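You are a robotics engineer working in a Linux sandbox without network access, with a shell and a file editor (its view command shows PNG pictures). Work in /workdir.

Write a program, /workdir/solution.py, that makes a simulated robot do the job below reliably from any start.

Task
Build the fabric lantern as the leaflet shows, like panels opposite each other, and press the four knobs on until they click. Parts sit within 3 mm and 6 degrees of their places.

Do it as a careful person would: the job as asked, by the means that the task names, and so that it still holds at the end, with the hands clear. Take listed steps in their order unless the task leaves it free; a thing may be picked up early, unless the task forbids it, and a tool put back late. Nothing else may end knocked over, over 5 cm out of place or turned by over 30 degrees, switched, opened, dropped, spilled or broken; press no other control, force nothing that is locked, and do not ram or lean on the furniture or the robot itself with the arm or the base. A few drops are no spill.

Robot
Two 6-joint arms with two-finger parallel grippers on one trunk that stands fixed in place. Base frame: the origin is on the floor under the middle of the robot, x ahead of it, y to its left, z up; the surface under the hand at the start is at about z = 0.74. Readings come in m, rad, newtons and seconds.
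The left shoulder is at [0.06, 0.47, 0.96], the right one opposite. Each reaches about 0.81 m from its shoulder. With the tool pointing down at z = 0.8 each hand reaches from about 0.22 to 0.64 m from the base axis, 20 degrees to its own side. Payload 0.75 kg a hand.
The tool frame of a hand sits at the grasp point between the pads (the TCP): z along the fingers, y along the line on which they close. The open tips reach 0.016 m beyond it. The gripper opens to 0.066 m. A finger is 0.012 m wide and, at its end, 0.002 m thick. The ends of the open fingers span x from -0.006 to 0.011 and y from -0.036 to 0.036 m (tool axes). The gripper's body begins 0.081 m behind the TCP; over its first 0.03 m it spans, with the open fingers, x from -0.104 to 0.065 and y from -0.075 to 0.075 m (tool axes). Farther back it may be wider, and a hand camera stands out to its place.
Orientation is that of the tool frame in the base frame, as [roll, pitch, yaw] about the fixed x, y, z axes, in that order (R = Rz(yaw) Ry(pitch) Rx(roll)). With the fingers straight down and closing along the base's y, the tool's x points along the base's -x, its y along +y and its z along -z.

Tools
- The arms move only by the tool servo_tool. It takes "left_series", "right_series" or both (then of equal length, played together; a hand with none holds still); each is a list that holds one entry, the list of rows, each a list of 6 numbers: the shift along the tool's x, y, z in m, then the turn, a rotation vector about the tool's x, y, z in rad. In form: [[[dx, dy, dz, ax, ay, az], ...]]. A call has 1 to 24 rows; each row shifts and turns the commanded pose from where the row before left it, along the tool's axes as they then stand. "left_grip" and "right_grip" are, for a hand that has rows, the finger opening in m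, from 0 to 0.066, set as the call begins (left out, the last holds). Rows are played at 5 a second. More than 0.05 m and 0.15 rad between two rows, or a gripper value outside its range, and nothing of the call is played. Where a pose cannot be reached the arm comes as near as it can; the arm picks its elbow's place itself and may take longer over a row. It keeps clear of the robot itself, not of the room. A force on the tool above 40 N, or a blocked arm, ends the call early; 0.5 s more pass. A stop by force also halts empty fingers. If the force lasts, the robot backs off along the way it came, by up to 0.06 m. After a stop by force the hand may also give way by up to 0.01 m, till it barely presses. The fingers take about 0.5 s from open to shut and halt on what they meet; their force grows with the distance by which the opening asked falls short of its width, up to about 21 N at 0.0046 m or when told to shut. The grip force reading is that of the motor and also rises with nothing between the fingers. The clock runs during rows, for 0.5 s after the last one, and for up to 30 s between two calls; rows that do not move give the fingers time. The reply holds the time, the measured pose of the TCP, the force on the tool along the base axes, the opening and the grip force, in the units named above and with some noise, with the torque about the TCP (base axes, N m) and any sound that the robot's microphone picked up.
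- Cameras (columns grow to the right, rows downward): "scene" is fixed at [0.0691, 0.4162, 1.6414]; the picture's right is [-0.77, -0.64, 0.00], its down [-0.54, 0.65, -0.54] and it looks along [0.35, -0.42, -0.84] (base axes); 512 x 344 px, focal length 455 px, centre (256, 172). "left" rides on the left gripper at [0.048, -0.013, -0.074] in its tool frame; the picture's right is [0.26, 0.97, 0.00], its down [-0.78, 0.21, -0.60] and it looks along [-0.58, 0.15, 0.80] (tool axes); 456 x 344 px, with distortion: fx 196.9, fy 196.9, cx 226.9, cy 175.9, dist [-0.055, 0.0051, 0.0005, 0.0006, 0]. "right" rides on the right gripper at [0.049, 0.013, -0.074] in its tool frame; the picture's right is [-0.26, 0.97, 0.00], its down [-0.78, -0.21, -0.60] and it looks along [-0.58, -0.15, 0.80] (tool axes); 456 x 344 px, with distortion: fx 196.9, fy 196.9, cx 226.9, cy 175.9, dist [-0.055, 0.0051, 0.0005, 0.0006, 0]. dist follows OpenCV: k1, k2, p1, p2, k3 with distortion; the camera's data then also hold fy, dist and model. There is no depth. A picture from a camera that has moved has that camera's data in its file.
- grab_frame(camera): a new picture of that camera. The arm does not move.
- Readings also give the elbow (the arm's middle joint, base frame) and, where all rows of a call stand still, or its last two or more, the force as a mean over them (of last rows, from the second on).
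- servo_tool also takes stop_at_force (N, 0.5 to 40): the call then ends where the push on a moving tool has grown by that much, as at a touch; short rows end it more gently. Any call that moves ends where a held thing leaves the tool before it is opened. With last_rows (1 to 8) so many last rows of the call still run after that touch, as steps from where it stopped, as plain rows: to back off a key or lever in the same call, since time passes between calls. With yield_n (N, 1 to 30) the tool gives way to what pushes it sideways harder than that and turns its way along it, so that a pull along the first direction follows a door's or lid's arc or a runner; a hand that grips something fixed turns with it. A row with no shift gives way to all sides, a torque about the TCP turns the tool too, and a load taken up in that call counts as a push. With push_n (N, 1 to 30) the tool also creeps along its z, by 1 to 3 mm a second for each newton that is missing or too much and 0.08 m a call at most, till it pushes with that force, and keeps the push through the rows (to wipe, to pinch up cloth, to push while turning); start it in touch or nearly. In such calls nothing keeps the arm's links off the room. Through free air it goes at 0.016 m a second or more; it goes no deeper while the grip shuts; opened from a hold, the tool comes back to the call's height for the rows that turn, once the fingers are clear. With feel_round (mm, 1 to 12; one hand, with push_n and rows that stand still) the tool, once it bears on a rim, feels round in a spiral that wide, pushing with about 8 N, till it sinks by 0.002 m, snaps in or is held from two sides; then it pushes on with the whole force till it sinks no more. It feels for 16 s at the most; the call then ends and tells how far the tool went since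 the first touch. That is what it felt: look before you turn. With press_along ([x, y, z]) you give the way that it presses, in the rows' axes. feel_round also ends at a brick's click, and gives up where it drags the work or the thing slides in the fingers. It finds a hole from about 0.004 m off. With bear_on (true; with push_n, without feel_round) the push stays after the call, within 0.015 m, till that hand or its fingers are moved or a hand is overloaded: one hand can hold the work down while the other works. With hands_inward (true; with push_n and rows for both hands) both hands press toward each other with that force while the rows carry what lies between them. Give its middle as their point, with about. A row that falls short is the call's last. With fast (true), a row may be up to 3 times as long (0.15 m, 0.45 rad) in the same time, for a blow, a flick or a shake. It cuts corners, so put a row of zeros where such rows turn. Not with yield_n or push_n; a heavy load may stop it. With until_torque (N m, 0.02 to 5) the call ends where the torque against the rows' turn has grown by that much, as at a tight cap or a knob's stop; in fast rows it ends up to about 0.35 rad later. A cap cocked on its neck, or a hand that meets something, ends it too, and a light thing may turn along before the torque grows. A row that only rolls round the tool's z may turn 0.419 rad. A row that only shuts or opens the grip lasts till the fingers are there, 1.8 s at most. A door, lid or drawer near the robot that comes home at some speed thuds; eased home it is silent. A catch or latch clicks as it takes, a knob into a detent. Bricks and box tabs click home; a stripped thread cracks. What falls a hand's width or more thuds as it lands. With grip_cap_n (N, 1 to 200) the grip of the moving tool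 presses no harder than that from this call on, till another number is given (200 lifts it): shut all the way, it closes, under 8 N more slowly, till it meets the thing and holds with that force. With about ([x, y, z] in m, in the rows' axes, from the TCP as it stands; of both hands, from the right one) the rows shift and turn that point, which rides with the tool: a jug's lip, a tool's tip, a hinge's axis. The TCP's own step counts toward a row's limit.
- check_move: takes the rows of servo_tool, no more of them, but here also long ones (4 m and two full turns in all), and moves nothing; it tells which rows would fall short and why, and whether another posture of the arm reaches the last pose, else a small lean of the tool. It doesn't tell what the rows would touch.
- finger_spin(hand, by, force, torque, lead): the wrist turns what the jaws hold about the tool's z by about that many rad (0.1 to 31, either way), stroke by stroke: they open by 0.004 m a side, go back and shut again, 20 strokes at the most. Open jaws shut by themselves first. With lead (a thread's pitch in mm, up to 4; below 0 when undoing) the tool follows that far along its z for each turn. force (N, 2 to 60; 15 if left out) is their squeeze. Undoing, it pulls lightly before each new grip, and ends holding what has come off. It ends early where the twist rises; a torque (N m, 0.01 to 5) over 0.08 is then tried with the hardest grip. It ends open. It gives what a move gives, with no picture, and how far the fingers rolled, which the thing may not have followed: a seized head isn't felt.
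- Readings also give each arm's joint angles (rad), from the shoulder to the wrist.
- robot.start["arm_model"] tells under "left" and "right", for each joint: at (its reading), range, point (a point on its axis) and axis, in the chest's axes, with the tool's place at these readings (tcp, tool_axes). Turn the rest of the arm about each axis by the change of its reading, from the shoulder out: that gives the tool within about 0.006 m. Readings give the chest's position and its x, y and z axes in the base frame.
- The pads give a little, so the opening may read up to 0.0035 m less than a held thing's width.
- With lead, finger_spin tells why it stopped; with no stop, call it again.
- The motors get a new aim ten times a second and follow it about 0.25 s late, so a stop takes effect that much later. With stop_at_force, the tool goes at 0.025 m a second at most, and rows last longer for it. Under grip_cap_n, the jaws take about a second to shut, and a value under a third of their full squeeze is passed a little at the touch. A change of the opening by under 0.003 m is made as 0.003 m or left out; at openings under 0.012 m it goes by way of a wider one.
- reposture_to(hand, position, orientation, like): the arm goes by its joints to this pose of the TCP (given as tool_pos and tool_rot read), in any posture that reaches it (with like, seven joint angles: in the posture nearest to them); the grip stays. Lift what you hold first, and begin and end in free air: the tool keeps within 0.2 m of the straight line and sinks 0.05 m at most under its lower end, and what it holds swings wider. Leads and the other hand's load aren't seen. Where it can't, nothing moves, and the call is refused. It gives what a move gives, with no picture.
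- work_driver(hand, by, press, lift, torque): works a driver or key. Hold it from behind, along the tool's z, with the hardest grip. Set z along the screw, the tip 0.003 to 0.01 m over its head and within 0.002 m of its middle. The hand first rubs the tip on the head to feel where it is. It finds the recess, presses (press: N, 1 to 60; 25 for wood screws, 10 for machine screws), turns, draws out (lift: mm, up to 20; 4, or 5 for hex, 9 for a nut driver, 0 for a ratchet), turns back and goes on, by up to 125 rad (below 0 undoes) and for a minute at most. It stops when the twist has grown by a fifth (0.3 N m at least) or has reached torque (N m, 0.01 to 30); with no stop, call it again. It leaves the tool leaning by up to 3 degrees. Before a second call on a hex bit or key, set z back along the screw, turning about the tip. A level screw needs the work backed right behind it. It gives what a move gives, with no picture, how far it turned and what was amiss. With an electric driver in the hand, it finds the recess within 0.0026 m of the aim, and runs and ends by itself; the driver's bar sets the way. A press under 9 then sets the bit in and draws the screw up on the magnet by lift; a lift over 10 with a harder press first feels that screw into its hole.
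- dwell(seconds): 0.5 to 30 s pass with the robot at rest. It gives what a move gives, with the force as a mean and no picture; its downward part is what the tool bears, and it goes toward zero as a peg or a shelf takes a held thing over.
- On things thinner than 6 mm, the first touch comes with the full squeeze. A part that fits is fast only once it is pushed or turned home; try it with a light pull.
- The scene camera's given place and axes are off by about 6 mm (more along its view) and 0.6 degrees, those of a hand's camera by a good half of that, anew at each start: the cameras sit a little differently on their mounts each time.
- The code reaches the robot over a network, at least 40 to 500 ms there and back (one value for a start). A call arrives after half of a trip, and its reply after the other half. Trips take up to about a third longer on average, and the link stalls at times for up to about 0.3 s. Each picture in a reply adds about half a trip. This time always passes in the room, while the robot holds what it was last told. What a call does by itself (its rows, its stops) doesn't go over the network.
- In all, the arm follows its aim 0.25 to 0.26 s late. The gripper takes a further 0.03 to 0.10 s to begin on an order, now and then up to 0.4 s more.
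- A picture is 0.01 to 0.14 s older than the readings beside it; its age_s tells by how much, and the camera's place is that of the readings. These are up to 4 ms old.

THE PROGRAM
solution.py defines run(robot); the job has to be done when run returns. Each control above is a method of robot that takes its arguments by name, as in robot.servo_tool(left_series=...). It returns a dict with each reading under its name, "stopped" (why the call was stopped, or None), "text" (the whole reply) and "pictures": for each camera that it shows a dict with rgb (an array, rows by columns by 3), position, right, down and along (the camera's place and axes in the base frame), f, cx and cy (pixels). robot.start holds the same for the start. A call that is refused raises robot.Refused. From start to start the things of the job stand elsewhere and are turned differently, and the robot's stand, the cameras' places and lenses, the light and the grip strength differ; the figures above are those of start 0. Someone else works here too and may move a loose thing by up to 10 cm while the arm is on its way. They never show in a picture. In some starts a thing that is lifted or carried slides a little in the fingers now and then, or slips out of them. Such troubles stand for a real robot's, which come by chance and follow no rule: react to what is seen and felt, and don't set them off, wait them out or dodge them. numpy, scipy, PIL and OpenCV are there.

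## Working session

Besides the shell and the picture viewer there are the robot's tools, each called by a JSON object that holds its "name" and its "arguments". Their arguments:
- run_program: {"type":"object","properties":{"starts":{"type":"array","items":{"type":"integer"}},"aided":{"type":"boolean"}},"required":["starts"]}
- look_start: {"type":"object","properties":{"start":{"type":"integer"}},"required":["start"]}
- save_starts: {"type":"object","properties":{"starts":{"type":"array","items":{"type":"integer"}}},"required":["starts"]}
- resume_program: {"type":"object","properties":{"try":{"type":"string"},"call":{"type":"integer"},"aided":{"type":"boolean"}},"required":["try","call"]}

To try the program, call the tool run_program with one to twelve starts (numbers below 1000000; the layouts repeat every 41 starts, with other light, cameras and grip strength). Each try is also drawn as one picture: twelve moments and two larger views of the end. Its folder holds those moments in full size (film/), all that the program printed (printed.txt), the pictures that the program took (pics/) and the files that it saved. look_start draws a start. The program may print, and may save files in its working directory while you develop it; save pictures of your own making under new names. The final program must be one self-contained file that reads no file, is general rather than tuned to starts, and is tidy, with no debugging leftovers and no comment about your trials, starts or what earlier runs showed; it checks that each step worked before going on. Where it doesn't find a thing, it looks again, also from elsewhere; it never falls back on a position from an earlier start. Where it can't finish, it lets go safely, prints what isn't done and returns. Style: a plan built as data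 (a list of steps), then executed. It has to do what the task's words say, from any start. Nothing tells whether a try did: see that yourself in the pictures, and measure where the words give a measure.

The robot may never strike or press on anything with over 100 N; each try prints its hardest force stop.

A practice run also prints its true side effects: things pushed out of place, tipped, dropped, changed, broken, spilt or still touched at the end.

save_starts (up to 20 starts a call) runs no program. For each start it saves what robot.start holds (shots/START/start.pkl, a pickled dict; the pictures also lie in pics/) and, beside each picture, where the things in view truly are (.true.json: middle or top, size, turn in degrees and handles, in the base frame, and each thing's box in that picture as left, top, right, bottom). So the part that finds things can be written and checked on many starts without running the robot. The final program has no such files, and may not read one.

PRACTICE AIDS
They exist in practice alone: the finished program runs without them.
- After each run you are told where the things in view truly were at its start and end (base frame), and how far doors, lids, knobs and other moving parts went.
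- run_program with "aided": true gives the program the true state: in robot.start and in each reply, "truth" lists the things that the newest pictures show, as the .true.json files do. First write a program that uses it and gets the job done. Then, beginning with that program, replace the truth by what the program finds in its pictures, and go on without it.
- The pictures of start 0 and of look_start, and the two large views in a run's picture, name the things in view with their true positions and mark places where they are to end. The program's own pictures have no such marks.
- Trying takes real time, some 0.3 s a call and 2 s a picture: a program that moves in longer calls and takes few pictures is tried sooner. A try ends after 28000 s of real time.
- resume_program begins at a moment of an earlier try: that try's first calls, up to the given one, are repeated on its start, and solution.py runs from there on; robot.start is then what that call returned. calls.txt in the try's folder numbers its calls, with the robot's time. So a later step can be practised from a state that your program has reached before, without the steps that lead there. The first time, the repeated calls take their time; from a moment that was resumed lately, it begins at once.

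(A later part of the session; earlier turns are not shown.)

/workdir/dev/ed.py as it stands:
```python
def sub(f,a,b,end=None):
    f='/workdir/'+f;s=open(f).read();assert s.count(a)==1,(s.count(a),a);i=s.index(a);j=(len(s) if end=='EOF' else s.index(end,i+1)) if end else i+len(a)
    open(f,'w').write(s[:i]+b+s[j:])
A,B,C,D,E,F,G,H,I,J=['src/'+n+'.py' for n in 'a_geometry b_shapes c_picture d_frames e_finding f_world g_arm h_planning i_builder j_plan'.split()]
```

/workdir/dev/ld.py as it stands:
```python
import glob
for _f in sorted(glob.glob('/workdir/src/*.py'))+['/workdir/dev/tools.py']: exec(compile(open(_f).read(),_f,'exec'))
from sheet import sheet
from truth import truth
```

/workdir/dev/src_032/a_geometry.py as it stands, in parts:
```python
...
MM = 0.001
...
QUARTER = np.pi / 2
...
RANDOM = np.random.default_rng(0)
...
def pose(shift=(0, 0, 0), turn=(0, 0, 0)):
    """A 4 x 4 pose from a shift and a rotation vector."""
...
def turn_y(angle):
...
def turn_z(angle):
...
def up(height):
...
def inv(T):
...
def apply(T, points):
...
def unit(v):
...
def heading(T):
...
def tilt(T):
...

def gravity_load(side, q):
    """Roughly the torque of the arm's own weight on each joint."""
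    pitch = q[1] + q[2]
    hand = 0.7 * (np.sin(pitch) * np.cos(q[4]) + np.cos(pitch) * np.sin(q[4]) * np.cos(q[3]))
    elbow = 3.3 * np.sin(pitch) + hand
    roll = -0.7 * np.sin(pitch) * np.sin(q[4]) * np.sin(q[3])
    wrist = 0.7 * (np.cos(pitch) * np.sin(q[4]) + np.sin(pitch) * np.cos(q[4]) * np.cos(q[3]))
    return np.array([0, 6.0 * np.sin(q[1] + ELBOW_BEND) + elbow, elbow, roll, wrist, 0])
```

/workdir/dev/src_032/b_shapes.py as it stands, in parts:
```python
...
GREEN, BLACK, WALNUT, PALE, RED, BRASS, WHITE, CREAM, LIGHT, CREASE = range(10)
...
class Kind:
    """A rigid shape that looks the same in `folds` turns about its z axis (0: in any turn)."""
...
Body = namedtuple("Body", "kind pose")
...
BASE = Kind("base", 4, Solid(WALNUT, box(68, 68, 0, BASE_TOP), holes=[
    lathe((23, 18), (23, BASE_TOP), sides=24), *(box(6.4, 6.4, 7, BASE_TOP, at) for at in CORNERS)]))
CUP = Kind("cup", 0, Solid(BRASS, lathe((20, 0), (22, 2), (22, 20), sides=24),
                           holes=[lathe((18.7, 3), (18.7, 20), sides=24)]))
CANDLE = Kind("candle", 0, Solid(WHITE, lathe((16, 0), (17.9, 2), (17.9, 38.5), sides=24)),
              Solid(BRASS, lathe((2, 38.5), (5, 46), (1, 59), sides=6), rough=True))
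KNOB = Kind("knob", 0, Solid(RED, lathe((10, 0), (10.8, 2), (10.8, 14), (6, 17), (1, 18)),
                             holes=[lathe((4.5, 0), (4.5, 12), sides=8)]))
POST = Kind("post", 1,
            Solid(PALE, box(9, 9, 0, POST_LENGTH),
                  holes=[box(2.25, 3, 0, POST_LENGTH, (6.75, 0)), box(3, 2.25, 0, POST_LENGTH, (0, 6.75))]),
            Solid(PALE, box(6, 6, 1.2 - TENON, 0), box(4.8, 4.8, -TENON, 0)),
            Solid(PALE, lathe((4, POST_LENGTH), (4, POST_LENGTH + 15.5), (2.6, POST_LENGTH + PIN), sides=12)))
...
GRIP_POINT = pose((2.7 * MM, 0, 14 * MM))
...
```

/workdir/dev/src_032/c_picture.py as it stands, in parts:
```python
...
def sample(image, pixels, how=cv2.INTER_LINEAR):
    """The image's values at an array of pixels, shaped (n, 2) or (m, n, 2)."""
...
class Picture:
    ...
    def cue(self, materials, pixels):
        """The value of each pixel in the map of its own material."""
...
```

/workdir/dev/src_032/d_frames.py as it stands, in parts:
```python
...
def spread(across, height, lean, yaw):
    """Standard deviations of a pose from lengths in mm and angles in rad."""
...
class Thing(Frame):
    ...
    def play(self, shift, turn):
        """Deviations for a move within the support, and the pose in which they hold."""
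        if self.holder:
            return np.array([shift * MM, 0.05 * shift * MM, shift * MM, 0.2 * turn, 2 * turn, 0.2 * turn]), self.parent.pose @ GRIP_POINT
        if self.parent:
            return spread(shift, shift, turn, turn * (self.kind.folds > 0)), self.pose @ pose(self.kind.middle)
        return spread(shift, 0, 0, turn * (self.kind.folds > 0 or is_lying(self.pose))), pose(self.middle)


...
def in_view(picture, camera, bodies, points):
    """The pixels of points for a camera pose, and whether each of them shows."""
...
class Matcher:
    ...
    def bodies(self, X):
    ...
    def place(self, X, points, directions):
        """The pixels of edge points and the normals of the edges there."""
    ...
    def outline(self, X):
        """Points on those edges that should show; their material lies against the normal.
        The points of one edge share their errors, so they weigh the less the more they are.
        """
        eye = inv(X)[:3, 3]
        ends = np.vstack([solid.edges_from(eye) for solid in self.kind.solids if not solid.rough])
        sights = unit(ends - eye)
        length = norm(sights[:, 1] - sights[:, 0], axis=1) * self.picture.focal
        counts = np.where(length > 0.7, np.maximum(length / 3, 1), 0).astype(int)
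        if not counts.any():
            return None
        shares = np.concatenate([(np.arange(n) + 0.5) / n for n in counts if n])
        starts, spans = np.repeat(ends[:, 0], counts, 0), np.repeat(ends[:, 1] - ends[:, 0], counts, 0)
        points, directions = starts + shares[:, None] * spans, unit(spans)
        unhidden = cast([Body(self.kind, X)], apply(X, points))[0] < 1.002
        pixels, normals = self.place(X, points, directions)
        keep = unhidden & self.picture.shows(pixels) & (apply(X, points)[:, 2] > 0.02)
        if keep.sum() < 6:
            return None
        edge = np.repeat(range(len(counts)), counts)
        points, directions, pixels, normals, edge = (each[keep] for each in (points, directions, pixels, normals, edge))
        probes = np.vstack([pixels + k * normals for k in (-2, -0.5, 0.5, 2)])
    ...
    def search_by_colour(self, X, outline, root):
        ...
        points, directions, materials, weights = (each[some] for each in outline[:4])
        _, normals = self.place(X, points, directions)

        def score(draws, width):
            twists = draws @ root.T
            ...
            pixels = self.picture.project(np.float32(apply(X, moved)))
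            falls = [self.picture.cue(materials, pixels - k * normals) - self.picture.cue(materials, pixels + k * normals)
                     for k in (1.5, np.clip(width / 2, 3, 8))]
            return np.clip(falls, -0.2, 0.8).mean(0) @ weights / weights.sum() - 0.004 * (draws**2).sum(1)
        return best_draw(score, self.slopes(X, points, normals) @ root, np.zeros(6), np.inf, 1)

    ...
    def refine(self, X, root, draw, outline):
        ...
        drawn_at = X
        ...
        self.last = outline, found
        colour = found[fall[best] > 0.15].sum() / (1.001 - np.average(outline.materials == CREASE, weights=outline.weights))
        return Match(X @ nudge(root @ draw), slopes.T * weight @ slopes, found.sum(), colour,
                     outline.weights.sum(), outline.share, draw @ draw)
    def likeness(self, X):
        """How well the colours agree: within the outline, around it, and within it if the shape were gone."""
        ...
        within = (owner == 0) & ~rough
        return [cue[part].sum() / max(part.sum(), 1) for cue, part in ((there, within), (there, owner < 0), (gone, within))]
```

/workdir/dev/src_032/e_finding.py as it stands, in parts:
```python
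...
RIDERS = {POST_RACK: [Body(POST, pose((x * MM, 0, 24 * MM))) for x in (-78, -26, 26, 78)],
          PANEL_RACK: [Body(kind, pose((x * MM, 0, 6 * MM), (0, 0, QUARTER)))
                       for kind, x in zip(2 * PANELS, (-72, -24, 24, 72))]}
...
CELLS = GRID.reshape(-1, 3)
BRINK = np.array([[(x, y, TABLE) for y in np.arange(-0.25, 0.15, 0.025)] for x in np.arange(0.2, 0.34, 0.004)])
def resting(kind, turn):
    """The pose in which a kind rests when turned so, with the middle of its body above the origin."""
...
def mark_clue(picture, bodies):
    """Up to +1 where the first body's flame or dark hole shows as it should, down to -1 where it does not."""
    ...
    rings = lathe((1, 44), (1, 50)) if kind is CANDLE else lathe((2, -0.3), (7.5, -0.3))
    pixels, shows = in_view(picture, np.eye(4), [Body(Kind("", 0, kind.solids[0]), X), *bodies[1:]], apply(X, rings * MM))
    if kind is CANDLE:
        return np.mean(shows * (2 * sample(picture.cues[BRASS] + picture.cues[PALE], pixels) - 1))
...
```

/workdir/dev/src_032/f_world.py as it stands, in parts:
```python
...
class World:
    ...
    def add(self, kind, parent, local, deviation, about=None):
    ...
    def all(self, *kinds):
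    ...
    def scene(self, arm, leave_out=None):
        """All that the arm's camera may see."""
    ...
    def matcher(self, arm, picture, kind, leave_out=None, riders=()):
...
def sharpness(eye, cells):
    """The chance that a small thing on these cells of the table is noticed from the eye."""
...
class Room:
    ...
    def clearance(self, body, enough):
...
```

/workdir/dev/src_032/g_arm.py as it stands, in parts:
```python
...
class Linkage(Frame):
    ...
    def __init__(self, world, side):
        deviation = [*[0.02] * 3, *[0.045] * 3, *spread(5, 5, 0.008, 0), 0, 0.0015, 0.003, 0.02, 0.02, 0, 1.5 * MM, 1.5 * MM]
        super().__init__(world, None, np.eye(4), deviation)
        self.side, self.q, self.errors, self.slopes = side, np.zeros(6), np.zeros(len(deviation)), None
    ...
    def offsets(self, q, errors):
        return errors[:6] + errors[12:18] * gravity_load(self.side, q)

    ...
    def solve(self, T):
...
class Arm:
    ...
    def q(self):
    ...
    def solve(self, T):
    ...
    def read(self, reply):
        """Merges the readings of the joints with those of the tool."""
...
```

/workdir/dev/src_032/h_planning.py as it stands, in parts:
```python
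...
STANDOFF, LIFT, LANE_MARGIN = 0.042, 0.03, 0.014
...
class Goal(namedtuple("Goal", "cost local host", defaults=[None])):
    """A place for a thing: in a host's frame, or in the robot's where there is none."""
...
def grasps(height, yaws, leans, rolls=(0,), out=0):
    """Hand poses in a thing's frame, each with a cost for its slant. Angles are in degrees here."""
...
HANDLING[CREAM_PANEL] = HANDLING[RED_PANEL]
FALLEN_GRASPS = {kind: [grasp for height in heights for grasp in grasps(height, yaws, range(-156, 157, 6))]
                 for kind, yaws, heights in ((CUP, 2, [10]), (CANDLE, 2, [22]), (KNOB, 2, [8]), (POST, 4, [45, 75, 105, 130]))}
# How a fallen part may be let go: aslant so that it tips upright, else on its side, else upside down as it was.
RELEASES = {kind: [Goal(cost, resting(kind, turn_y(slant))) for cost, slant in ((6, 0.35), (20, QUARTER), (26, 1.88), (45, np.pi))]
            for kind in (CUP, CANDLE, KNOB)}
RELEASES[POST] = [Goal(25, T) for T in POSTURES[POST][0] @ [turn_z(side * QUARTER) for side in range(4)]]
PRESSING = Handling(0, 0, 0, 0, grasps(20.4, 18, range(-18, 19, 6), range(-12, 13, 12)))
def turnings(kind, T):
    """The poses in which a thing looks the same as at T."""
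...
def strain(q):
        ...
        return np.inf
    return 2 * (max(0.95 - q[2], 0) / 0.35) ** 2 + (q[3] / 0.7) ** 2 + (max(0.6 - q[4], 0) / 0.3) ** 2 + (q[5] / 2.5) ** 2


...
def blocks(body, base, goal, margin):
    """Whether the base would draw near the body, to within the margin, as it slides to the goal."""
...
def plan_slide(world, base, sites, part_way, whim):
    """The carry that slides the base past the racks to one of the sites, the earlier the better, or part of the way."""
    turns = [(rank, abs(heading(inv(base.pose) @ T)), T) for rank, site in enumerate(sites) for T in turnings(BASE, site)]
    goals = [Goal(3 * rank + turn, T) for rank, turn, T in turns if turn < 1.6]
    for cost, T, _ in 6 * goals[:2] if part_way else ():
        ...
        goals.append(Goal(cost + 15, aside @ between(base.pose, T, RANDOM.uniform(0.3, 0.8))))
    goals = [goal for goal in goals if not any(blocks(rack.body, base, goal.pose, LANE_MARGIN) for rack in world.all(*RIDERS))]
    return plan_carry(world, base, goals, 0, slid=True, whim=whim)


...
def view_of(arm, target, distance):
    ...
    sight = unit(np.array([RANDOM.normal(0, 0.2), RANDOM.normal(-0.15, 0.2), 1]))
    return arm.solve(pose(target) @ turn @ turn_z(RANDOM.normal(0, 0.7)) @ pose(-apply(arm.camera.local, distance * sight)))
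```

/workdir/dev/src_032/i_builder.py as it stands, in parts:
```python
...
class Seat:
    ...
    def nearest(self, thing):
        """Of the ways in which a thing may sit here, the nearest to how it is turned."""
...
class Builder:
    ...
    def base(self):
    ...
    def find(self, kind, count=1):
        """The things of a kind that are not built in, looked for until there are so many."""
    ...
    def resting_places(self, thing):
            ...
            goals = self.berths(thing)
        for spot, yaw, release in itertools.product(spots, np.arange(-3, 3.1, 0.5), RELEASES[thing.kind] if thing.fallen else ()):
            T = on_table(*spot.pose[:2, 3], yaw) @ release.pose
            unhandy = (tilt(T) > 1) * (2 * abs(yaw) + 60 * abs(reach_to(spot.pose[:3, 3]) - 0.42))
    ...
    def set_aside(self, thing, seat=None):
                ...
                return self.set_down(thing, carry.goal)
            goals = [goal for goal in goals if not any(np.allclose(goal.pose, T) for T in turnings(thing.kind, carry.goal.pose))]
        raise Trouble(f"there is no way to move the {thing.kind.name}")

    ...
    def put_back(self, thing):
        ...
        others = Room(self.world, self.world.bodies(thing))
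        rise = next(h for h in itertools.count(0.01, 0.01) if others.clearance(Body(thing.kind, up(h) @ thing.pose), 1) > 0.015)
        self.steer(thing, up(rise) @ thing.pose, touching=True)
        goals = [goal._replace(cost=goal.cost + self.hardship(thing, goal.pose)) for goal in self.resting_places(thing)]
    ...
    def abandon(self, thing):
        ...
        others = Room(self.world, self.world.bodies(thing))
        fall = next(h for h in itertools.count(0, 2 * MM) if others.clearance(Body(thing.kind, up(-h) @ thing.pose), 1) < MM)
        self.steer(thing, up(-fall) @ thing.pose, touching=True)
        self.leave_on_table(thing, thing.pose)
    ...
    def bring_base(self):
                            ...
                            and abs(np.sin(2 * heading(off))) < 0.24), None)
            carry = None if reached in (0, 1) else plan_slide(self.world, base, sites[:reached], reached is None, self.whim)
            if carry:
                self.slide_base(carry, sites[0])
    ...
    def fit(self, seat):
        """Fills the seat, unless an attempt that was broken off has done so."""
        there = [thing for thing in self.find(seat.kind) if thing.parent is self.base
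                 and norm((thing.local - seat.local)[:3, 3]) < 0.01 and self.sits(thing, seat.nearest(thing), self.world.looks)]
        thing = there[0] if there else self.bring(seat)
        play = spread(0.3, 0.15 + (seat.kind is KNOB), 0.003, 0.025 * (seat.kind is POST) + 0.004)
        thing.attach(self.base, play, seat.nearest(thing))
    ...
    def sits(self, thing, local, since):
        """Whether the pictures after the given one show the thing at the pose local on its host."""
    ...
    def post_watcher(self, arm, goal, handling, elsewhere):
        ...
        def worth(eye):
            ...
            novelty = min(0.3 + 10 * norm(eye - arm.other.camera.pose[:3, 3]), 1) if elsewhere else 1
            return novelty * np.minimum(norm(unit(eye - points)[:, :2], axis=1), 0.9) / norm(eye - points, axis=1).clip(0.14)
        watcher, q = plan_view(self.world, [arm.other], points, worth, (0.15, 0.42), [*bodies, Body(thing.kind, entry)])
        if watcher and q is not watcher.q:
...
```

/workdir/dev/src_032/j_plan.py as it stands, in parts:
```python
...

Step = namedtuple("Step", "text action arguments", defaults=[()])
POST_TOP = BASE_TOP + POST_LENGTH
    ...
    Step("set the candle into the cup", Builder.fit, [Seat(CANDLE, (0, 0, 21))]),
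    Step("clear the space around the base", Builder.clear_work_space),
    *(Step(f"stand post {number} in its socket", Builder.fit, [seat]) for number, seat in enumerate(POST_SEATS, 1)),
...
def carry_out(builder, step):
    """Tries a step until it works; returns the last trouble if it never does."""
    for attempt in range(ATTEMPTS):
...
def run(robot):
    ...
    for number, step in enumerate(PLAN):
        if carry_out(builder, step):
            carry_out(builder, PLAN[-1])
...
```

```bash
cd /workdir && cat src/f_world.py; awk 'length > 120 {print FILENAME": "FNR": "length}' src/*.py; python -m pyflakes --version 2>&1 | head -1; cat dev/s.sh
```

```text
# ------------------------------------------------------------------------------------------------- world

class World:
    """All frames with their joint covariance, and the things that are known to be there."""

    def __init__(self):
        self.covariance = np.zeros((0, 0))
        self.frames, self.things, self.arms = [], [], []
        self.templates = [Template(kind, np.eye(4)) for kind in KIT]
        self.templates += [Template(kind, rest) for kind, rests in POSTURES.items() for rest in rests if is_lying(rest)]
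        self.lost_around = {}
        self.unseen = np.ones(len(CELLS))
        self.is_table, self.is_paper = np.zeros((2, len(CELLS)), bool)
        self.leaflet, self.brink_votes = CELLS[:0], np.zeros(len(BRINK))
        self.looks = 0

    def allot(self, frame, deviation):
        slot = slice(len(self.covariance), len(self.covariance) + len(deviation))
        self.covariance = np.pad(self.covariance, (0, len(deviation)))
        self.covariance[slot, slot] = np.diag(np.square(deviation))
        self.frames.append(frame)
        return slot

    def fade(self, frame, keep):
        self.covariance[frame.slot] *= keep
        self.covariance[:, frame.slot] *= keep

    def add(self, kind, parent, local, deviation, about=None):
        thing = Thing(self, kind, parent, local, np.zeros(6))
        thing.loosen(deviation, about)
        self.things.append(thing)
        return thing

    def forget(self, thing):
        """Gives a thing up as lost; the search for it will begin around its last place."""
        self.things = [other for other in self.things if not other.rides_on(thing)]
        self.lost_around[thing.kind] = np.clip(thing.middle[:2] + [[-0.13], [0.13]], AREA[0], AREA[1] - 0.05)
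        self.unseen = np.maximum(self.unseen, 0.1 + np.exp(-(norm((CELLS - thing.middle)[:, :2], axis=1) / 0.13) ** 2))

    def all(self, *kinds):
        return [thing for thing in self.things if thing.kind in kinds]

    def bodies(self, *leave_out):
        return [thing.body for thing in self.things if not any(map(thing.rides_on, leave_out))]

    def relation(self, frame, viewer):
        """The frame's pose as the viewer has it, that pose's slopes by the state, and its covariance."""
        H = adjoint(inv(frame.pose)) @ (frame.motion() - viewer.motion())
        return inv(viewer.pose) @ frame.pose, H, H @ self.covariance @ H.T

    def absorb(self, frame, camera, match):
        """The Kalman update for a measured pose of the frame in the camera."""
        floor = np.diag(np.repeat([0.0005 * norm(match.pose[:3, 3]), 0.001], 3) ** 2)
        information = np.linalg.solve(np.eye(6) + match.information @ floor, match.information)
        total = np.zeros(len(self.covariance))
        for _ in range(3):
            X, H, S = self.relation(frame, camera)
            gain = self.covariance @ H.T @ np.linalg.solve(np.eye(6) + information @ S, information)
            change = gain @ (twist_of(inv(X) @ match.pose) + H @ total) - total
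            total += change
            for each in self.frames:
                each.correct(change[each.slot])
            if abs(change).max() < 0.004:
                break
        self.covariance -= gain @ (H @ self.covariance)
        self.covariance = (self.covariance + self.covariance.T) / 2

    def scene(self, arm, leave_out=None):
        """All that the arm's camera may see."""
        return [t.body for t in self.things if t is not leave_out] + arm.bodies()[:1] + arm.other.bodies()

    def matcher(self, arm, picture, kind, leave_out=None, riders=()):
        back = inv(arm.camera.pose)
        return Matcher(picture, kind, [Body(k, back @ T) for k, T in self.scene(arm, leave_out)], riders)

    def track(self, arm, picture, thing):
        """Measures a known thing anew, or counts a miss where it should show and does not."""
        if thing.kind in PANELS and not thing.identified:
            self.read_fabric(arm, picture, thing)
        if thing.posture_unknown and not thing.parent:
            self.read_posture(arm, picture, thing)
        X, _, S = self.relation(thing, arm.camera)
        matcher = self.matcher(arm, picture, thing.kind, thing)
        searches = 3 if thing.holder else 1
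        match = matcher.fit(X, S, searches)
        if match is None or match.count < 6:
            return
        if match.quality < 0.8 and not thing.seat:
            play, about = thing.play(6, 0.07)
            A = adjoint(inv(thing.pose) @ about) * play
            wider = matcher.fit(X, S + A @ A.T, searches)
            gain = (wider.quality - match.quality) * min(wider.count, match.count)
            if wider.quality > max(0.75, match.quality + 0.15) and gain > 4 and wider.share > 0.3 and wider.colour > 0.4:
                thing.loosen(play, about)
                match = wider
        if match.quality > 0.6 + 0.2 * (match.share < 0.3) and match.colour > 0.2:
            self.absorb(thing, arm.camera, match)
            thing.seen, thing.sightings, thing.misses = self.looks, thing.sightings + 1, 0
            if thing.kind is POST and not thing.identified and not thing.posture_unknown:
                self.read_grooves(arm, picture, thing)
        elif match.colour < (0.35 if match.share > 0.5 else 0.15 * (match.count > 25)):
            there, _, gone = matcher.likeness(X)
            thing.misses += 2 if gone > there + 0.5 else 0.5 if there < 0.4 else 0.2

    def read_posture(self, arm, picture, thing):
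        """Weighs the ways in which a fallen thing may lie by the edges, colours and marks that bear them out."""
        middle, camera = apply(thing.pose, thing.kind.solids[0].middle), arm.camera.pose
        if norm(middle - camera[:3, 3]) > 0.18 + 1.5 * thing.kind.radius:
            return
        yaws = bearing(thing.likeliest) + np.linspace(0, 2 * np.pi, 2 if thing.kind is POST else 16, endpoint=False)
        poses = [on_table(*middle[:2], yaw) @ rest for rest in POSTURES[thing.kind]
                 for yaw in (yaws if is_lying(rest) else [0])]
        matcher, votes = self.matcher(arm, picture, thing.kind, thing), []
        for T in poses:
            A = adjoint(inv(T) @ pose(middle)) * spread(3, 1, 0.01, 0.1 * is_lying(T))
            match = matcher.fit(inv(camera) @ T, A @ A.T)
            if match is None or match.share < 0.7:
                return
            votes.append(match.count * (match.quality - 0.6) + 50 * matcher.likeness(match.pose)[1]
                         + 16 * mark_clue(picture, matcher.bodies(match.pose)) + 6 * (tilt(inv(T) @ thing.likeliest) < 0.55))
        thing.posture_votes.append(votes)
        best = poses[np.sum(thing.posture_votes, 0).argmax()]
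        thing.attach(None, spread(3, 0.1, 0.001, 0.15 * is_lying(best)), best, pose(middle))
        thing.fallen = thing.posture_unknown or tilt(best) > 1

    def read_fabric(self, arm, picture, panel):
        panel.clues += fabric_clue(picture, arm.camera.pose, self.scene(arm), panel.pose)
        if abs(panel.clues[0]) > 0.2:
            panel.kind = RED_PANEL if panel.clues[0] > 0 else CREAM_PANEL
        panel.identified = abs(panel.clues[0]) > 0.9

    def read_grooves(self, arm, picture, post):
        clues = post.clues + groove_clues(picture, arm.camera.pose, self.scene(arm), post.pose)
        turns = max(range(4), key=lambda k: np.roll(clues, -k) @ [1, 1, -1, -1])
        post.rename_sides(turn_z(turns * QUARTER))
        post.clues = np.roll(clues, -turns)
        post.identified = min(post.clues[:2] - post.clues[2:]) > 0

    def unexplained(self, arm, picture, margin=3):
        """A mask of the pixels that show nothing known."""
        grid = np.dstack(np.meshgrid(*(np.arange(1.5, size, 4) for size in picture.size)))
        near = cast(self.matcher(arm, picture, None).others, picture.rays(grid.reshape(-1, 2)))[0]
        free = cv2.resize(np.uint8(near == 0).reshape(grid.shape[:2]), picture.size, interpolation=cv2.INTER_NEAREST)
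        return cv2.erode(free, np.ones((margin, margin)))

    def admit(self, arm, picture, kind, T):
        """Adds a thing near the guessed pose if the picture bears it out."""
        deviation = spread(3 + 0.06 * kind.radius / MM, 0.1, 0.001, 0.1 * (kind.folds > 0 or is_lying(T)))
        about = pose(apply(T, kind.middle))
        A, H = adjoint(inv(T) @ about) * deviation, adjoint(inv(T)) @ arm.camera.motion()
        matcher = self.matcher(arm, picture, kind, riders=RIDERS.get(kind, ()))
        X = inv(arm.camera.pose) @ T
        S = H @ self.covariance @ H.T + 100 * A @ A.T
        sideways = matcher.slopes(X, np.array([kind.middle] * 2), np.eye(2))
        held = np.vstack([sideways / norm(sideways @ A, axis=1)[:, None], 10 * adjoint(T)[5]])
        S -= S @ held.T @ np.linalg.solve(np.eye(3) + held @ S @ held.T, held @ S)
        match = matcher.fit(X, (S + S.T) / 2)
        least_outline, least_in_all = (max(0.87 - 0.004 * self.looks, 0.75), 1.42) if kind in RIDERS else (0.7, 1.6)
        if match is None or match.colour < least_outline or match.share < 0.5:
            return False
        within, around, _ = matcher.likeness(match.pose)
        if within + match.colour < least_in_all or around < 0.65:
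            return False
        if any(gap(Body(kind, T), t.body, 0) < -8 * MM or norm(t.middle - about[:3, 3]) < 0.018 for t in self.things):
            return False
        thing = self.add(kind, None, T, 10 * deviation * [1, 1, 0.1, 0.1, 0.1, 0.5], about)
        self.absorb(thing, arm.camera, match)
        thing.seen, thing.sightings = self.looks, 1
        if kind in self.lost_around and kind in POSTURES:
            thing.tumble(thing.pose)
        for rider, local in RIDERS.get(kind, ()):
            lean = [0, 0, 0, 0.05 * (rider in PANELS), 0, 0]
            self.add(rider, thing, local, spread(1.2, 0.3, 0.004, 0.02) + lean)
        return True

    def discover(self, arm, picture):
        """Searches a picture for what is missing. A lost thing may be lying, and gets a second search nearby."""
        free = None
        for template, nearby in itertools.product(self.templates, (True, False)):
            kind, missing = template.kind, KIT.get(template.kind, 4) - len(self.all(template.kind))
            if missing > 0 and (kind in self.lost_around or not (nearby or is_lying(template.rest))):
                free = self.unexplained(arm, picture) if free is None else free
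                area = self.lost_around[kind] if nearby else AREA
                for T in template.guesses(picture, arm.camera.pose, free, area, missing + 2):
                    if missing and self.admit(arm, picture, kind, T):
                        missing, free = missing - 1, None

    def observe(self, arm, picture):
        self.looks += 1
        if arm.opening > 15 * MM:
            X, _, S = self.relation(arm.hand, arm.camera)
            match = Matcher(picture, finger_shapes(FINGER_EDGES, arm.opening, False), []).fit(X, S)
            if match and match.colour > 0.4:
                arm.finger_looks += 1
                self.absorb(arm.hand, arm.camera, match._replace(information=match.information / arm.finger_looks))
        eye = arm.camera.pose[:3, 3]
        for thing in sorted(self.things, key=lambda t: norm(t.middle - eye) / t.kind.radius):
            self.track(arm, picture, thing)
        for thing in self.things:
            built_in = any(part.seat and part.rides_on(thing) for part in self.things)
            in_rack = thing.kind in RIDERS or thing.parent
            patience = min(1 + 2 * thing.sightings, 6) if in_rack else min(thing.sightings, 2)
            if thing.misses >= patience and not built_in and not thing.holder:
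                self.forget(thing)
        self.discover(arm, picture)
        self.map_table(arm, picture)

    def map_table(self, arm, picture):
        pixels, shows = in_view(picture, arm.camera.pose, self.scene(arm), BRINK.reshape(-1, 3))
        votes = (sample(picture.cues[GREEN], pixels) - 0.3) * shows / cdist(BRINK.reshape(-1, 3), [arm.camera.pose[:3, 3]])[:, 0] ** 2
        self.brink_votes = 0.95 * self.brink_votes + votes.reshape(len(BRINK), -1).sum(1)
        pixels, shows = in_view(picture, arm.camera.pose, self.scene(arm), CELLS)
        sharp, green = shows * sharpness(arm.camera.pose[:3, 3], CELLS), sample(picture.cues[GREEN], pixels)
        self.unseen *= 1 - sharp
        self.is_table |= shows & (green > 0.8)
        self.is_table &= (sharp < 0.5) | (green > 0.1)
        self.is_paper |= shows & (sample(picture.cues[WHITE], pixels) > 0.7)
        paper = np.uint8(self.is_paper & ~self.is_table & (CELLS[:, 0] > 0.55)).reshape(GRID.shape[:2])
        self.leaflet = GRID[cv2.morphologyEx(paper, cv2.MORPH_OPEN, np.ones((1, 3))) > 0]

    def shows_bare(self, arm, body):
        """Whether the arm's last picture shows bare table under and around a body; the map is corrected if not."""
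        spots = apply(body.pose, RANDOM.choice(body.kind.points, 200)) + RANDOM.uniform(-0.012, 0.012, (200, 3))
        spots[:, 2] = TABLE
        pixels, shows = in_view(arm.picture, arm.camera.pose, self.scene(arm), spots)
        hidden = sample(np.float32(self.unexplained(arm, arm.picture, 9)), pixels) < 1
        bare = np.mean(shows & ~hidden & (sample(arm.picture.cues[GREEN], pixels) < 0.2)) < 0.04
        self.is_table &= bare | (cdist(CELLS, spots).min(1) > 0.03)
        return bare

    @property
    def covered(self):
        """Which cells lie amid the table but under something."""
        table = np.uint8(self.is_table).reshape(GRID.shape[:2])
        return (cv2.morphologyEx(table, cv2.MORPH_CLOSE, np.ones((1, 15)), borderValue=0) > table).ravel() & ~self.is_paper

    @property
    def table_edge(self):
        """The x at which the table begins."""
        return BRINK[np.cumsum(self.brink_votes - 1e-6).argmin(), 0, 0]


def sharpness(eye, cells):
    """The chance that a small thing on these cells of the table is noticed from the eye."""
    return np.clip(2.2 - 4 * norm(cells - eye, axis=1), 0, 0.75)


class Room:
    """What a moving arm has to keep clear of: bodies, its stand, a floor, side walls and the leaning leaflet."""

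    def __init__(self, world, bodies, floor=TABLE):
        self.bodies, self.floor, self.leaflet = [*bodies, Body(STAND, on_table(0, 0))], floor, world.leaflet[:, :2]
        self.middles = np.array([apply(T, kind.middle) for kind, T in self.bodies])
        self.radii = np.array([kind.radius for kind, _ in self.bodies])

    def clearance(self, body, enough):
        points = apply(body.pose, body.kind.points)
        enough = min(enough, points[:, 2].min() - self.floor, SIDE_WALL - abs(points[:, 1]).max())
        feet = points[:, :2] - np.outer(points[:, 2] - TABLE, [0.55, 0])
        enough = min(enough, cdist(feet[feet[:, 0] > 0.53], self.leaflet).min(initial=1) - 0.015)
        distances = norm(self.middles - apply(body.pose, body.kind.middle), axis=1) - self.radii - body.kind.radius
        for number in np.flatnonzero(distances < max(enough, 0)):
            enough = gap(body, self.bodies[number], enough)
        return enough
src/d_frames.py: 94: 137
src/d_frames.py: 242: 122
src/d_frames.py: 281: 124
src/d_frames.py: 293: 124
src/e_finding.py: 106: 122
src/f_world.py: 95: 121
src/f_world.py: 122: 125
src/f_world.py: 212: 134
src/f_world.py: 237: 123
src/g_arm.py: 22: 125
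src/h_planning.py: 45: 127
src/h_planning.py: 47: 131
src/h_planning.py: 93: 122
src/h_planning.py: 164: 122
src/h_planning.py: 169: 127
src/h_planning.py: 219: 124
src/i_builder.py: 203: 130
src/i_builder.py: 217: 129
src/i_builder.py: 236: 128
src/i_builder.py: 246: 125
src/i_builder.py: 273: 124
src/i_builder.py: 349: 128
src/i_builder.py: 413: 125
python3.13: No module named pyflakes
#!/bin/sh
/workdir/dev/sum.sh $1 | sed 's/c[0-9]* heard: snap|/S/g; s/c[0-9]* >put_back base[^|]*|//g; s/|[^|:]*: the [a-z ]* slipped out of the fingers/ SLIP/g; s/|[^|:]*: the [a-z ]* is not where it was/ MOVED/g'
```

```bash
cd /workdir && cat > /tmp/tidy.py <<'EOF'
exec(open('dev/ed.py').read())
sub(D, '''            return np.array([shift * MM, 0.05 * shift * MM, shift * MM, 0.2 * turn, 2 * turn, 0.2 * turn]), self.parent.pose @ GRIP_POINT
''', '''            return np.repeat([shift * MM, turn], 3) * [1, 0.05, 1, 0.2, 2, 0.2], self.parent.pose @ GRIP_POINT
''')
sub(D, '''            falls = [self.picture.cue(materials, pixels - k * normals) - self.picture.cue(materials, pixels + k * normals)
                     for k in (1.5, np.clip(width / 2, 3, 8))]
''', '''            falls = [cue(pixels - k * normals) - cue(pixels + k * normals) for k in (1.5, np.clip(width / 2, 3, 8))]
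''')
sub(D, '''        _, normals = self.place(X, points, directions)

''', '''        normals, cue = self.place(X, points, directions)[1], functools.partial(self.picture.cue, materials)

''')
sub(D, '''        colour = found[fall[best] > 0.15].sum() / (1.001 - np.average(outline.materials == CREASE, weights=outline.weights))
''', '''        creases = np.average(outline.materials == CREASE, weights=outline.weights)
        colour = found[fall[best] > 0.15].sum() / (1.001 - creases)
''')
sub(D, '''        return [cue[part].sum() / max(part.sum(), 1) for cue, part in ((there, within), (there, owner < 0), (gone, within))]
''', '''        return [cues.sum() / max(len(cues), 1) for cues in (there[within], there[owner < 0], gone[within])]
''')
sub(E, '''    pixels, shows = in_view(picture, np.eye(4), [Body(Kind("", 0, kind.solids[0]), X), *bodies[1:]], apply(X, rings * MM))
''', '''    without_mark = Body(Kind(kind.name, 0, kind.solids[0]), X)
    pixels, shows = in_view(picture, np.eye(4), [without_mark, *bodies[1:]], apply(X, rings * MM))
''')
sub(F, '''            gain = (wider.quality - match.quality) * min(wider.count, match.count)
            if wider.quality > max(0.75, match.quality + 0.15) and gain > 4 and wider.share > 0.3 and wider.colour > 0.4:
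''', '''            needed = max(0.75, match.quality + max(0.15, 4 / min(wider.count, match.count)))
            if wider.quality > needed and wider.share > 0.3 and wider.colour > 0.4:
''')
sub(F, '''            votes.append(match.count * (match.quality - 0.6) + 50 * matcher.likeness(match.pose)[1]
                         + 16 * mark_clue(picture, matcher.bodies(match.pose)) + 6 * (tilt(inv(T) @ thing.likeliest) < 0.55))
''', '''            as_expected = tilt(inv(T) @ thing.likeliest) < 0.55
            votes.append(match.count * (match.quality - 0.6) + 50 * matcher.likeness(match.pose)[1]
                         + 16 * mark_clue(picture, matcher.bodies(match.pose)) + 6 * as_expected)
''')
sub(F, '''        pixels, shows = in_view(picture, arm.camera.pose, self.scene(arm), BRINK.reshape(-1, 3))
        votes = (sample(picture.cues[GREEN], pixels) - 0.3) * shows / cdist(BRINK.reshape(-1, 3), [arm.camera.pose[:3, 3]])[:, 0] ** 2
''', '''        eye, brink = arm.camera.pose[:3, 3], BRINK.reshape(-1, 3)
        pixels, shows = in_view(picture, arm.camera.pose, self.scene(arm), brink)
        votes = (sample(picture.cues[GREEN], pixels) - 0.3) * shows / norm(brink - eye, axis=1) ** 2
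''')
sub(F, '''shows * sharpness(arm.camera.pose[:3, 3], CELLS), sample''', '''shows * sharpness(eye, CELLS), sample''')
sub(F, '''        return (cv2.morphologyEx(table, cv2.MORPH_CLOSE, np.ones((1, 15)), borderValue=0) > table).ravel() & ~self.is_paper
''', '''        whole = cv2.morphologyEx(table, cv2.MORPH_CLOSE, np.ones((1, 15)), borderValue=0)
        return (whole > table).ravel() & ~self.is_paper
''')
sub(G, '''        deviation = [*[0.02] * 3, *[0.045] * 3, *spread(5, 5, 0.008, 0), 0, 0.0015, 0.003, 0.02, 0.02, 0, 1.5 * MM, 1.5 * MM]
''', '''        offsets, flex = np.repeat([0.02, 0.045], 3), [0, 0.0015, 0.003, 0.02, 0.02, 0]
        deviation = [*offsets, *spread(5, 5, 0.008, 0), *flex, 1.5 * MM, 1.5 * MM]
''')
sub(H, '''FALLEN_GRASPS = {kind: [grasp for height in heights for grasp in grasps(height, yaws, range(-156, 157, 6))]
                 for kind, yaws, heights in ((CUP, 2, [10]), (CANDLE, 2, [22]), (KNOB, 2, [8]), (POST, 4, [45, 75, 105, 130]))}
''', '''FALLEN_GRASPS = {
    kind: [grasp for height in heights for grasp in grasps(height, yaws, range(-156, 157, 6))]
    for kind, yaws, heights in ((CUP, 2, [10]), (CANDLE, 2, [22]), (KNOB, 2, [8]), (POST, 4, [45, 75, 105, 130]))}
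''')
sub(H, '''RELEASES = {kind: [Goal(cost, resting(kind, turn_y(slant))) for cost, slant in ((6, 0.35), (20, QUARTER), (26, 1.88), (45, np.pi))]
''', '''RELEASES = {kind: [Goal(cost, resting(kind, turn_y(slant)))
                   for cost, slant in ((6, 0.35), (20, QUARTER), (26, 1.88), (45, np.pi))]
''')
sub(H, '''    return 2 * (max(0.95 - q[2], 0) / 0.35) ** 2 + (q[3] / 0.7) ** 2 + (max(0.6 - q[4], 0) / 0.3) ** 2 + (q[5] / 2.5) ** 2
''', '''    straight_elbow, straight_wrist = max(0.95 - q[2], 0) / 0.35, max(0.6 - q[4], 0) / 0.3
    return 2 * straight_elbow**2 + (q[3] / 0.7) ** 2 + straight_wrist**2 + (q[5] / 2.5) ** 2
''')
sub(H, '''    """The carry that slides the base past the racks to one of the sites, the earlier the better, or part of the way."""
    turns = [(rank, abs(heading(inv(base.pose) @ T)), T) for rank, site in enumerate(sites) for T in turnings(BASE, site)]
''', '''    """The carry that slides the base past the racks to a site, the earlier the better, or part of the way."""
    turns = [(rank, abs(heading(inv(base.pose) @ T)), T)
             for rank, site in enumerate(sites) for T in turnings(BASE, site)]
''')
sub(H, '''    goals = [goal for goal in goals if not any(blocks(rack.body, base, goal.pose, LANE_MARGIN) for rack in world.all(*RIDERS))]
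''', '''    goals = [goal for goal in goals
             if not any(blocks(rack.body, base, goal.pose, LANE_MARGIN) for rack in world.all(*RIDERS))]
''')
sub(H, '''    return arm.solve(pose(target) @ turn @ turn_z(RANDOM.normal(0, 0.7)) @ pose(-apply(arm.camera.local, distance * sight)))''',
'''    target_from_hand = apply(arm.camera.local, distance * sight)
    return arm.solve(pose(target) @ turn @ turn_z(RANDOM.normal(0, 0.7)) @ pose(-target_from_hand))''')
sub(I, '''        for spot, yaw, release in itertools.product(spots, np.arange(-3, 3.1, 0.5), RELEASES[thing.kind] if thing.fallen else ()):
''', '''        releases = RELEASES[thing.kind] if thing.fallen else ()
        for spot, yaw, release in itertools.product(spots, np.arange(-3, 3.1, 0.5), releases):
''')
sub(I, '''            goals = [goal for goal in goals if not any(np.allclose(goal.pose, T) for T in turnings(thing.kind, carry.goal.pose))]
''', '''            useless = turnings(thing.kind, carry.goal.pose)
            goals = [goal for goal in goals if not any(np.allclose(goal.pose, T) for T in useless)]
''')
sub(I, '''        rise = next(h for h in itertools.count(0.01, 0.01) if others.clearance(Body(thing.kind, up(h) @ thing.pose), 1) > 0.015)
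''', '''        rise = next(height for height in itertools.count(0.01, 0.01)
                    if others.clearance(Body(thing.kind, up(height) @ thing.pose), 1) > 0.015)
''')
sub(I, '''        fall = next(h for h in itertools.count(0, 2 * MM) if others.clearance(Body(thing.kind, up(-h) @ thing.pose), 1) < MM)
''', '''        fall = next(depth for depth in itertools.count(0, 2 * MM)
                    if others.clearance(Body(thing.kind, up(-depth) @ thing.pose), 1) < MM)
''')
sub(I, '''            carry = None if reached in (0, 1) else plan_slide(self.world, base, sites[:reached], reached is None, self.whim)
''', '''            carry = reached not in (0, 1) and plan_slide(self.world, base, sites[:reached], reached is None, self.whim)
''')
sub(I, '''        there = [thing for thing in self.find(seat.kind) if thing.parent is self.base
                 and norm((thing.local - seat.local)[:3, 3]) < 0.01 and self.sits(thing, seat.nearest(thing), self.world.looks)]
''', '''        there = [thing for thing in self.find(seat.kind)
                 if thing.parent is self.base and norm((thing.local - seat.local)[:3, 3]) < 0.01
                 and self.sits(thing, seat.nearest(thing), self.world.looks)]
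''')
sub(I, '''            return novelty * np.minimum(norm(unit(eye - points)[:, :2], axis=1), 0.9) / norm(eye - points, axis=1).clip(0.14)
''', '''            from_side = np.minimum(norm(unit(eye - points)[:, :2], axis=1), 0.9)
            return novelty * from_side / norm(eye - points, axis=1).clip(0.14)
''')
sub(J, '''Step = namedtuple("Step", "text action arguments", defaults=[()])''',
 '''Step = namedtuple("Step", "text action arguments needed", defaults=[(), True])''')
sub(J, '''Builder.clear_work_space),''', '''Builder.clear_work_space, needed=False),''')
sub(J, '''    """Tries a step until it works; returns the last trouble if it never does."""''', '''    """Tries a step until it works, and tells whether it did."""''')
sub(J, '''            return None
        except Trouble as trouble:
            last = trouble
            print(f"{step.text}: {trouble}")
    return last
''', '''            return True
        except Trouble as trouble:
            print(f"{step.text}: {trouble}")
    return False
''')
sub(J, '''        if carry_out(builder, step):''', '''        if not carry_out(builder, step) and step.needed:''')
EOF
python /tmp/tidy.py; awk 'length > 120 {print FILENAME": "FNR": "length}' src/*.py; grep -n "carry_out" dev/*.py; cat src/*.py > /tmp/all.py; python - <<'EOF'
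import ast,re,collections
s=open('/tmp/all.py').read()
t=ast.parse(s)
names=collections.Counter(re.findall(r'[A-Za-z_][A-Za-z_0-9]*', s))
defs=set()
for n in ast.walk(t):
    if isinstance(n,(ast.FunctionDef,ast.ClassDef)): defs.add(n.name)
    if isinstance(n,ast.Name) and isinstance(n.ctx,ast.Store): defs.add(n.id)
    if isinstance(n,ast.Attribute) and isinstance(n.ctx,ast.Store): defs.add(n.attr)
    if isinstance(n,ast.alias): defs.add(n.asname or n.name)
loads={n.id for n in ast.walk(t) if isinstance(n,ast.Name) and isinstance(n.ctx,ast.Load)}|{n.attr for n in ast.walk(t) if isinstance(n,ast.Attribute) and isinstance(n.ctx,ast.Load)}
print(sorted(defs-loads))
for f in ast.walk(t):
    if isinstance(f,ast.FunctionDef):
        st={n.id for n in ast.walk(f) if isinstance(n,ast.Name) and isinstance(n.ctx,ast.Store)}|{a.arg for a in f.args.args}
        ld={n.id for n in ast.walk(f) if isinstance(n,ast.Name) and isinstance(n.ctx,ast.Load)}
        u=st-ld-{'_','self'}
        if u: print(f.name,u)
EOF
```

```text
dev/kinsim.py:26:        if e:=carry_out(b,st): log.append('FAIL %s: %s'%(st.text,e));break
dev/rig2.py:18:    global carry_out
dev/rig2.py:19:    co=carry_out
dev/rig2.py:20:    def carry_out(b,step):
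dev/wrap.py:116:ALL=list(PLAN);_co=carry_out
dev/wrap.py:117:def carry_out(b,step):
['_', 'last', 'run']
gravity_load {'side'}
```

```bash
cd /workdir && sed -i 's/gravity_load(side, q)/gravity_load(q)/; s/gravity_load(self.side, q)/gravity_load(q)/' src/*.py && grep -n "gravity_load" src/*.py dev/wrap.py dev/kinsim.py dev/rig2.py; sed -n 110,140p dev/wrap.py; sed -n 15,30p dev/rig2.py; sed -i "s/if e:=carry_out(b,st): log.append('FAIL %s: %s'%(st.text,e));break/if not carry_out(b,st): log.append('FAIL %s'%(st.text));break/" dev/kinsim.py; cat dev/sum.sh
```

```text
src/a_geometry.py:168:def gravity_load(q):
src/g_arm.py:31:        return errors[:6] + errors[12:18] * gravity_load(q)
src/g_arm.py:145:        falling, rising = LEAD + LEAD_BY_LOAD * gravity_load(q) + self.extra_lead
    P(open(name,'wb')).dump(b)
def undump(name,robot):
    S=shared();S.update(robot=robot,none=None,templates=World().templates)
    class U(pickle.Unpickler):
        def persistent_load(s,k): return S[k]
    D['b']=U(open(name,'rb')).load();return D['b']
ALL=list(PLAN);_co=carry_out
def carry_out(b,step):
    log('=====',step.text);dump(b,'ck%d.pkl'%D['n']);return _co(b,step)
def resume(runname,call,first,last=None):
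    i=lambda t:next(k for k,s in enumerate(ALL) if t in s.text)
    PLAN[:]=ALL[i(first):i(last)+1]+ALL[-1:] if last else ALL[i(first):]
    def init(s,r): s.__dict__=undump('/workdir/runs/%s/ck%d.pkl'%(runname,call),r).__dict__;D['b']=s;D['n']=call
    Builder.__init__=init
_run=run
def run(robot):
    out=sys.stdout;sys.stdout=open('log.txt','w');t=time.time()
    try: _run(Rec(robot))
    except Exception: traceback.print_exc(file=sys.stdout)
    finally:
        log('real %.0f cpu %.0f'%(time.time()-t,time.process_time()));pickle.dump((D['rec'],D['moves']),open('rec2.pkl','wb'));sys.stdout=out
LIMIT=[3000]
@after(Arm,'call')
def _(f,s,*a,**k):
    if D['t']>LIMIT[0]: raise RuntimeError('time cap')
    return f(s,*a,**k)
    Builder.carry_over=carry_over
def short_plan():
    PLAN[:]=[s for s in ALL if not any(w in s.text for w in ('panel','top frame','press','check'))]
    global carry_out
    co=carry_out
    def carry_out(b,step):
        if co(b,step): log('FAILED',step.text);print('Failed',step.text)
#!/bin/sh
for d in /workdir/runs/$1_start*; do echo "## $(basename $d) $(tail -1 $d/log.txt | sed 's/  */ /g')"
[ -n "$2" ] && grep ===== $d/log.txt | awk '{printf "%s:%s%s ",$2,substr($4,1,3),substr($5=="the"?$6:$5,1,3)} END{print ""}'
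grep -E 'TEXT|>forget|>put_back|^[A-Za-z]' $d/log.txt | sed -E 's/^ *[0-9.]* //; s/  */ /g; s/TEXT //; s/ \(the readings.*//; s/; the commanded.*//; s/the force on the tool passed its limit/FORCE/; s/stopped in row [0-9]+ //; s/(Not done: [^;]*);.*/\1/' | cut -c1-110 | uniq | tr '\n' '|'; echo; done
```

```bash
cd /workdir && sed -i "s/if co(b,step): log('FAILED'/if not co(b,step): log('FAILED'/" dev/rig2.py && tail -5 dev/rig2.py && diff -r src dev/src_032 | grep -c '^[<>]'; awk 'length > 120 {print FILENAME": "FNR": "length}' src/*.py; tail -24 src/j_plan.py; dev/build.sh '' && ls runs | tail -3
```

```text
    PLAN[:]=[s for s in ALL if not any(w in s.text for w in ('panel','top frame','press','check'))]
    global carry_out
    co=carry_out
    def carry_out(b,step):
        if not co(b,step): log('FAILED',step.text);print('Failed',step.text)
98
ATTEMPTS = 6


def carry_out(builder, step):
    """Tries a step until it works, and tells whether it did."""
    for attempt in range(ATTEMPTS):
        builder.whim = min(attempt, 3)
        try:
            builder.recover()
            step.action(builder, *step.arguments)
            return True
        except Trouble as trouble:
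            print(f"{step.text}: {trouble}")
    return False


def run(robot):
    builder = Builder(robot)
    for number, step in enumerate(PLAN):
        if not carry_out(builder, step) and step.needed:
            carry_out(builder, PLAN[-1])
            print("Not done: " + "; ".join(left.text for left in PLAN[number:-1]))
            return
    print("The lantern is built.")
2348 solution.py
032_start92
032_start93
032_start94
```

```bash
cd /workdir && grep -n "truth" dev/wrap.py | cut -c1-200; rm -rf dev/src_033; cp -r src dev/src_033; df -h . | tail -1
```

```text
6:D=dict(t=0,n=0,depth=0,rec=[],b=None,pic=0,moves=[],truth=[]);FITS=[]
14:            if o.get('truth'): D['truth']=o['truth']
/dev/vda        252G  8.5G   73G  11% /
```

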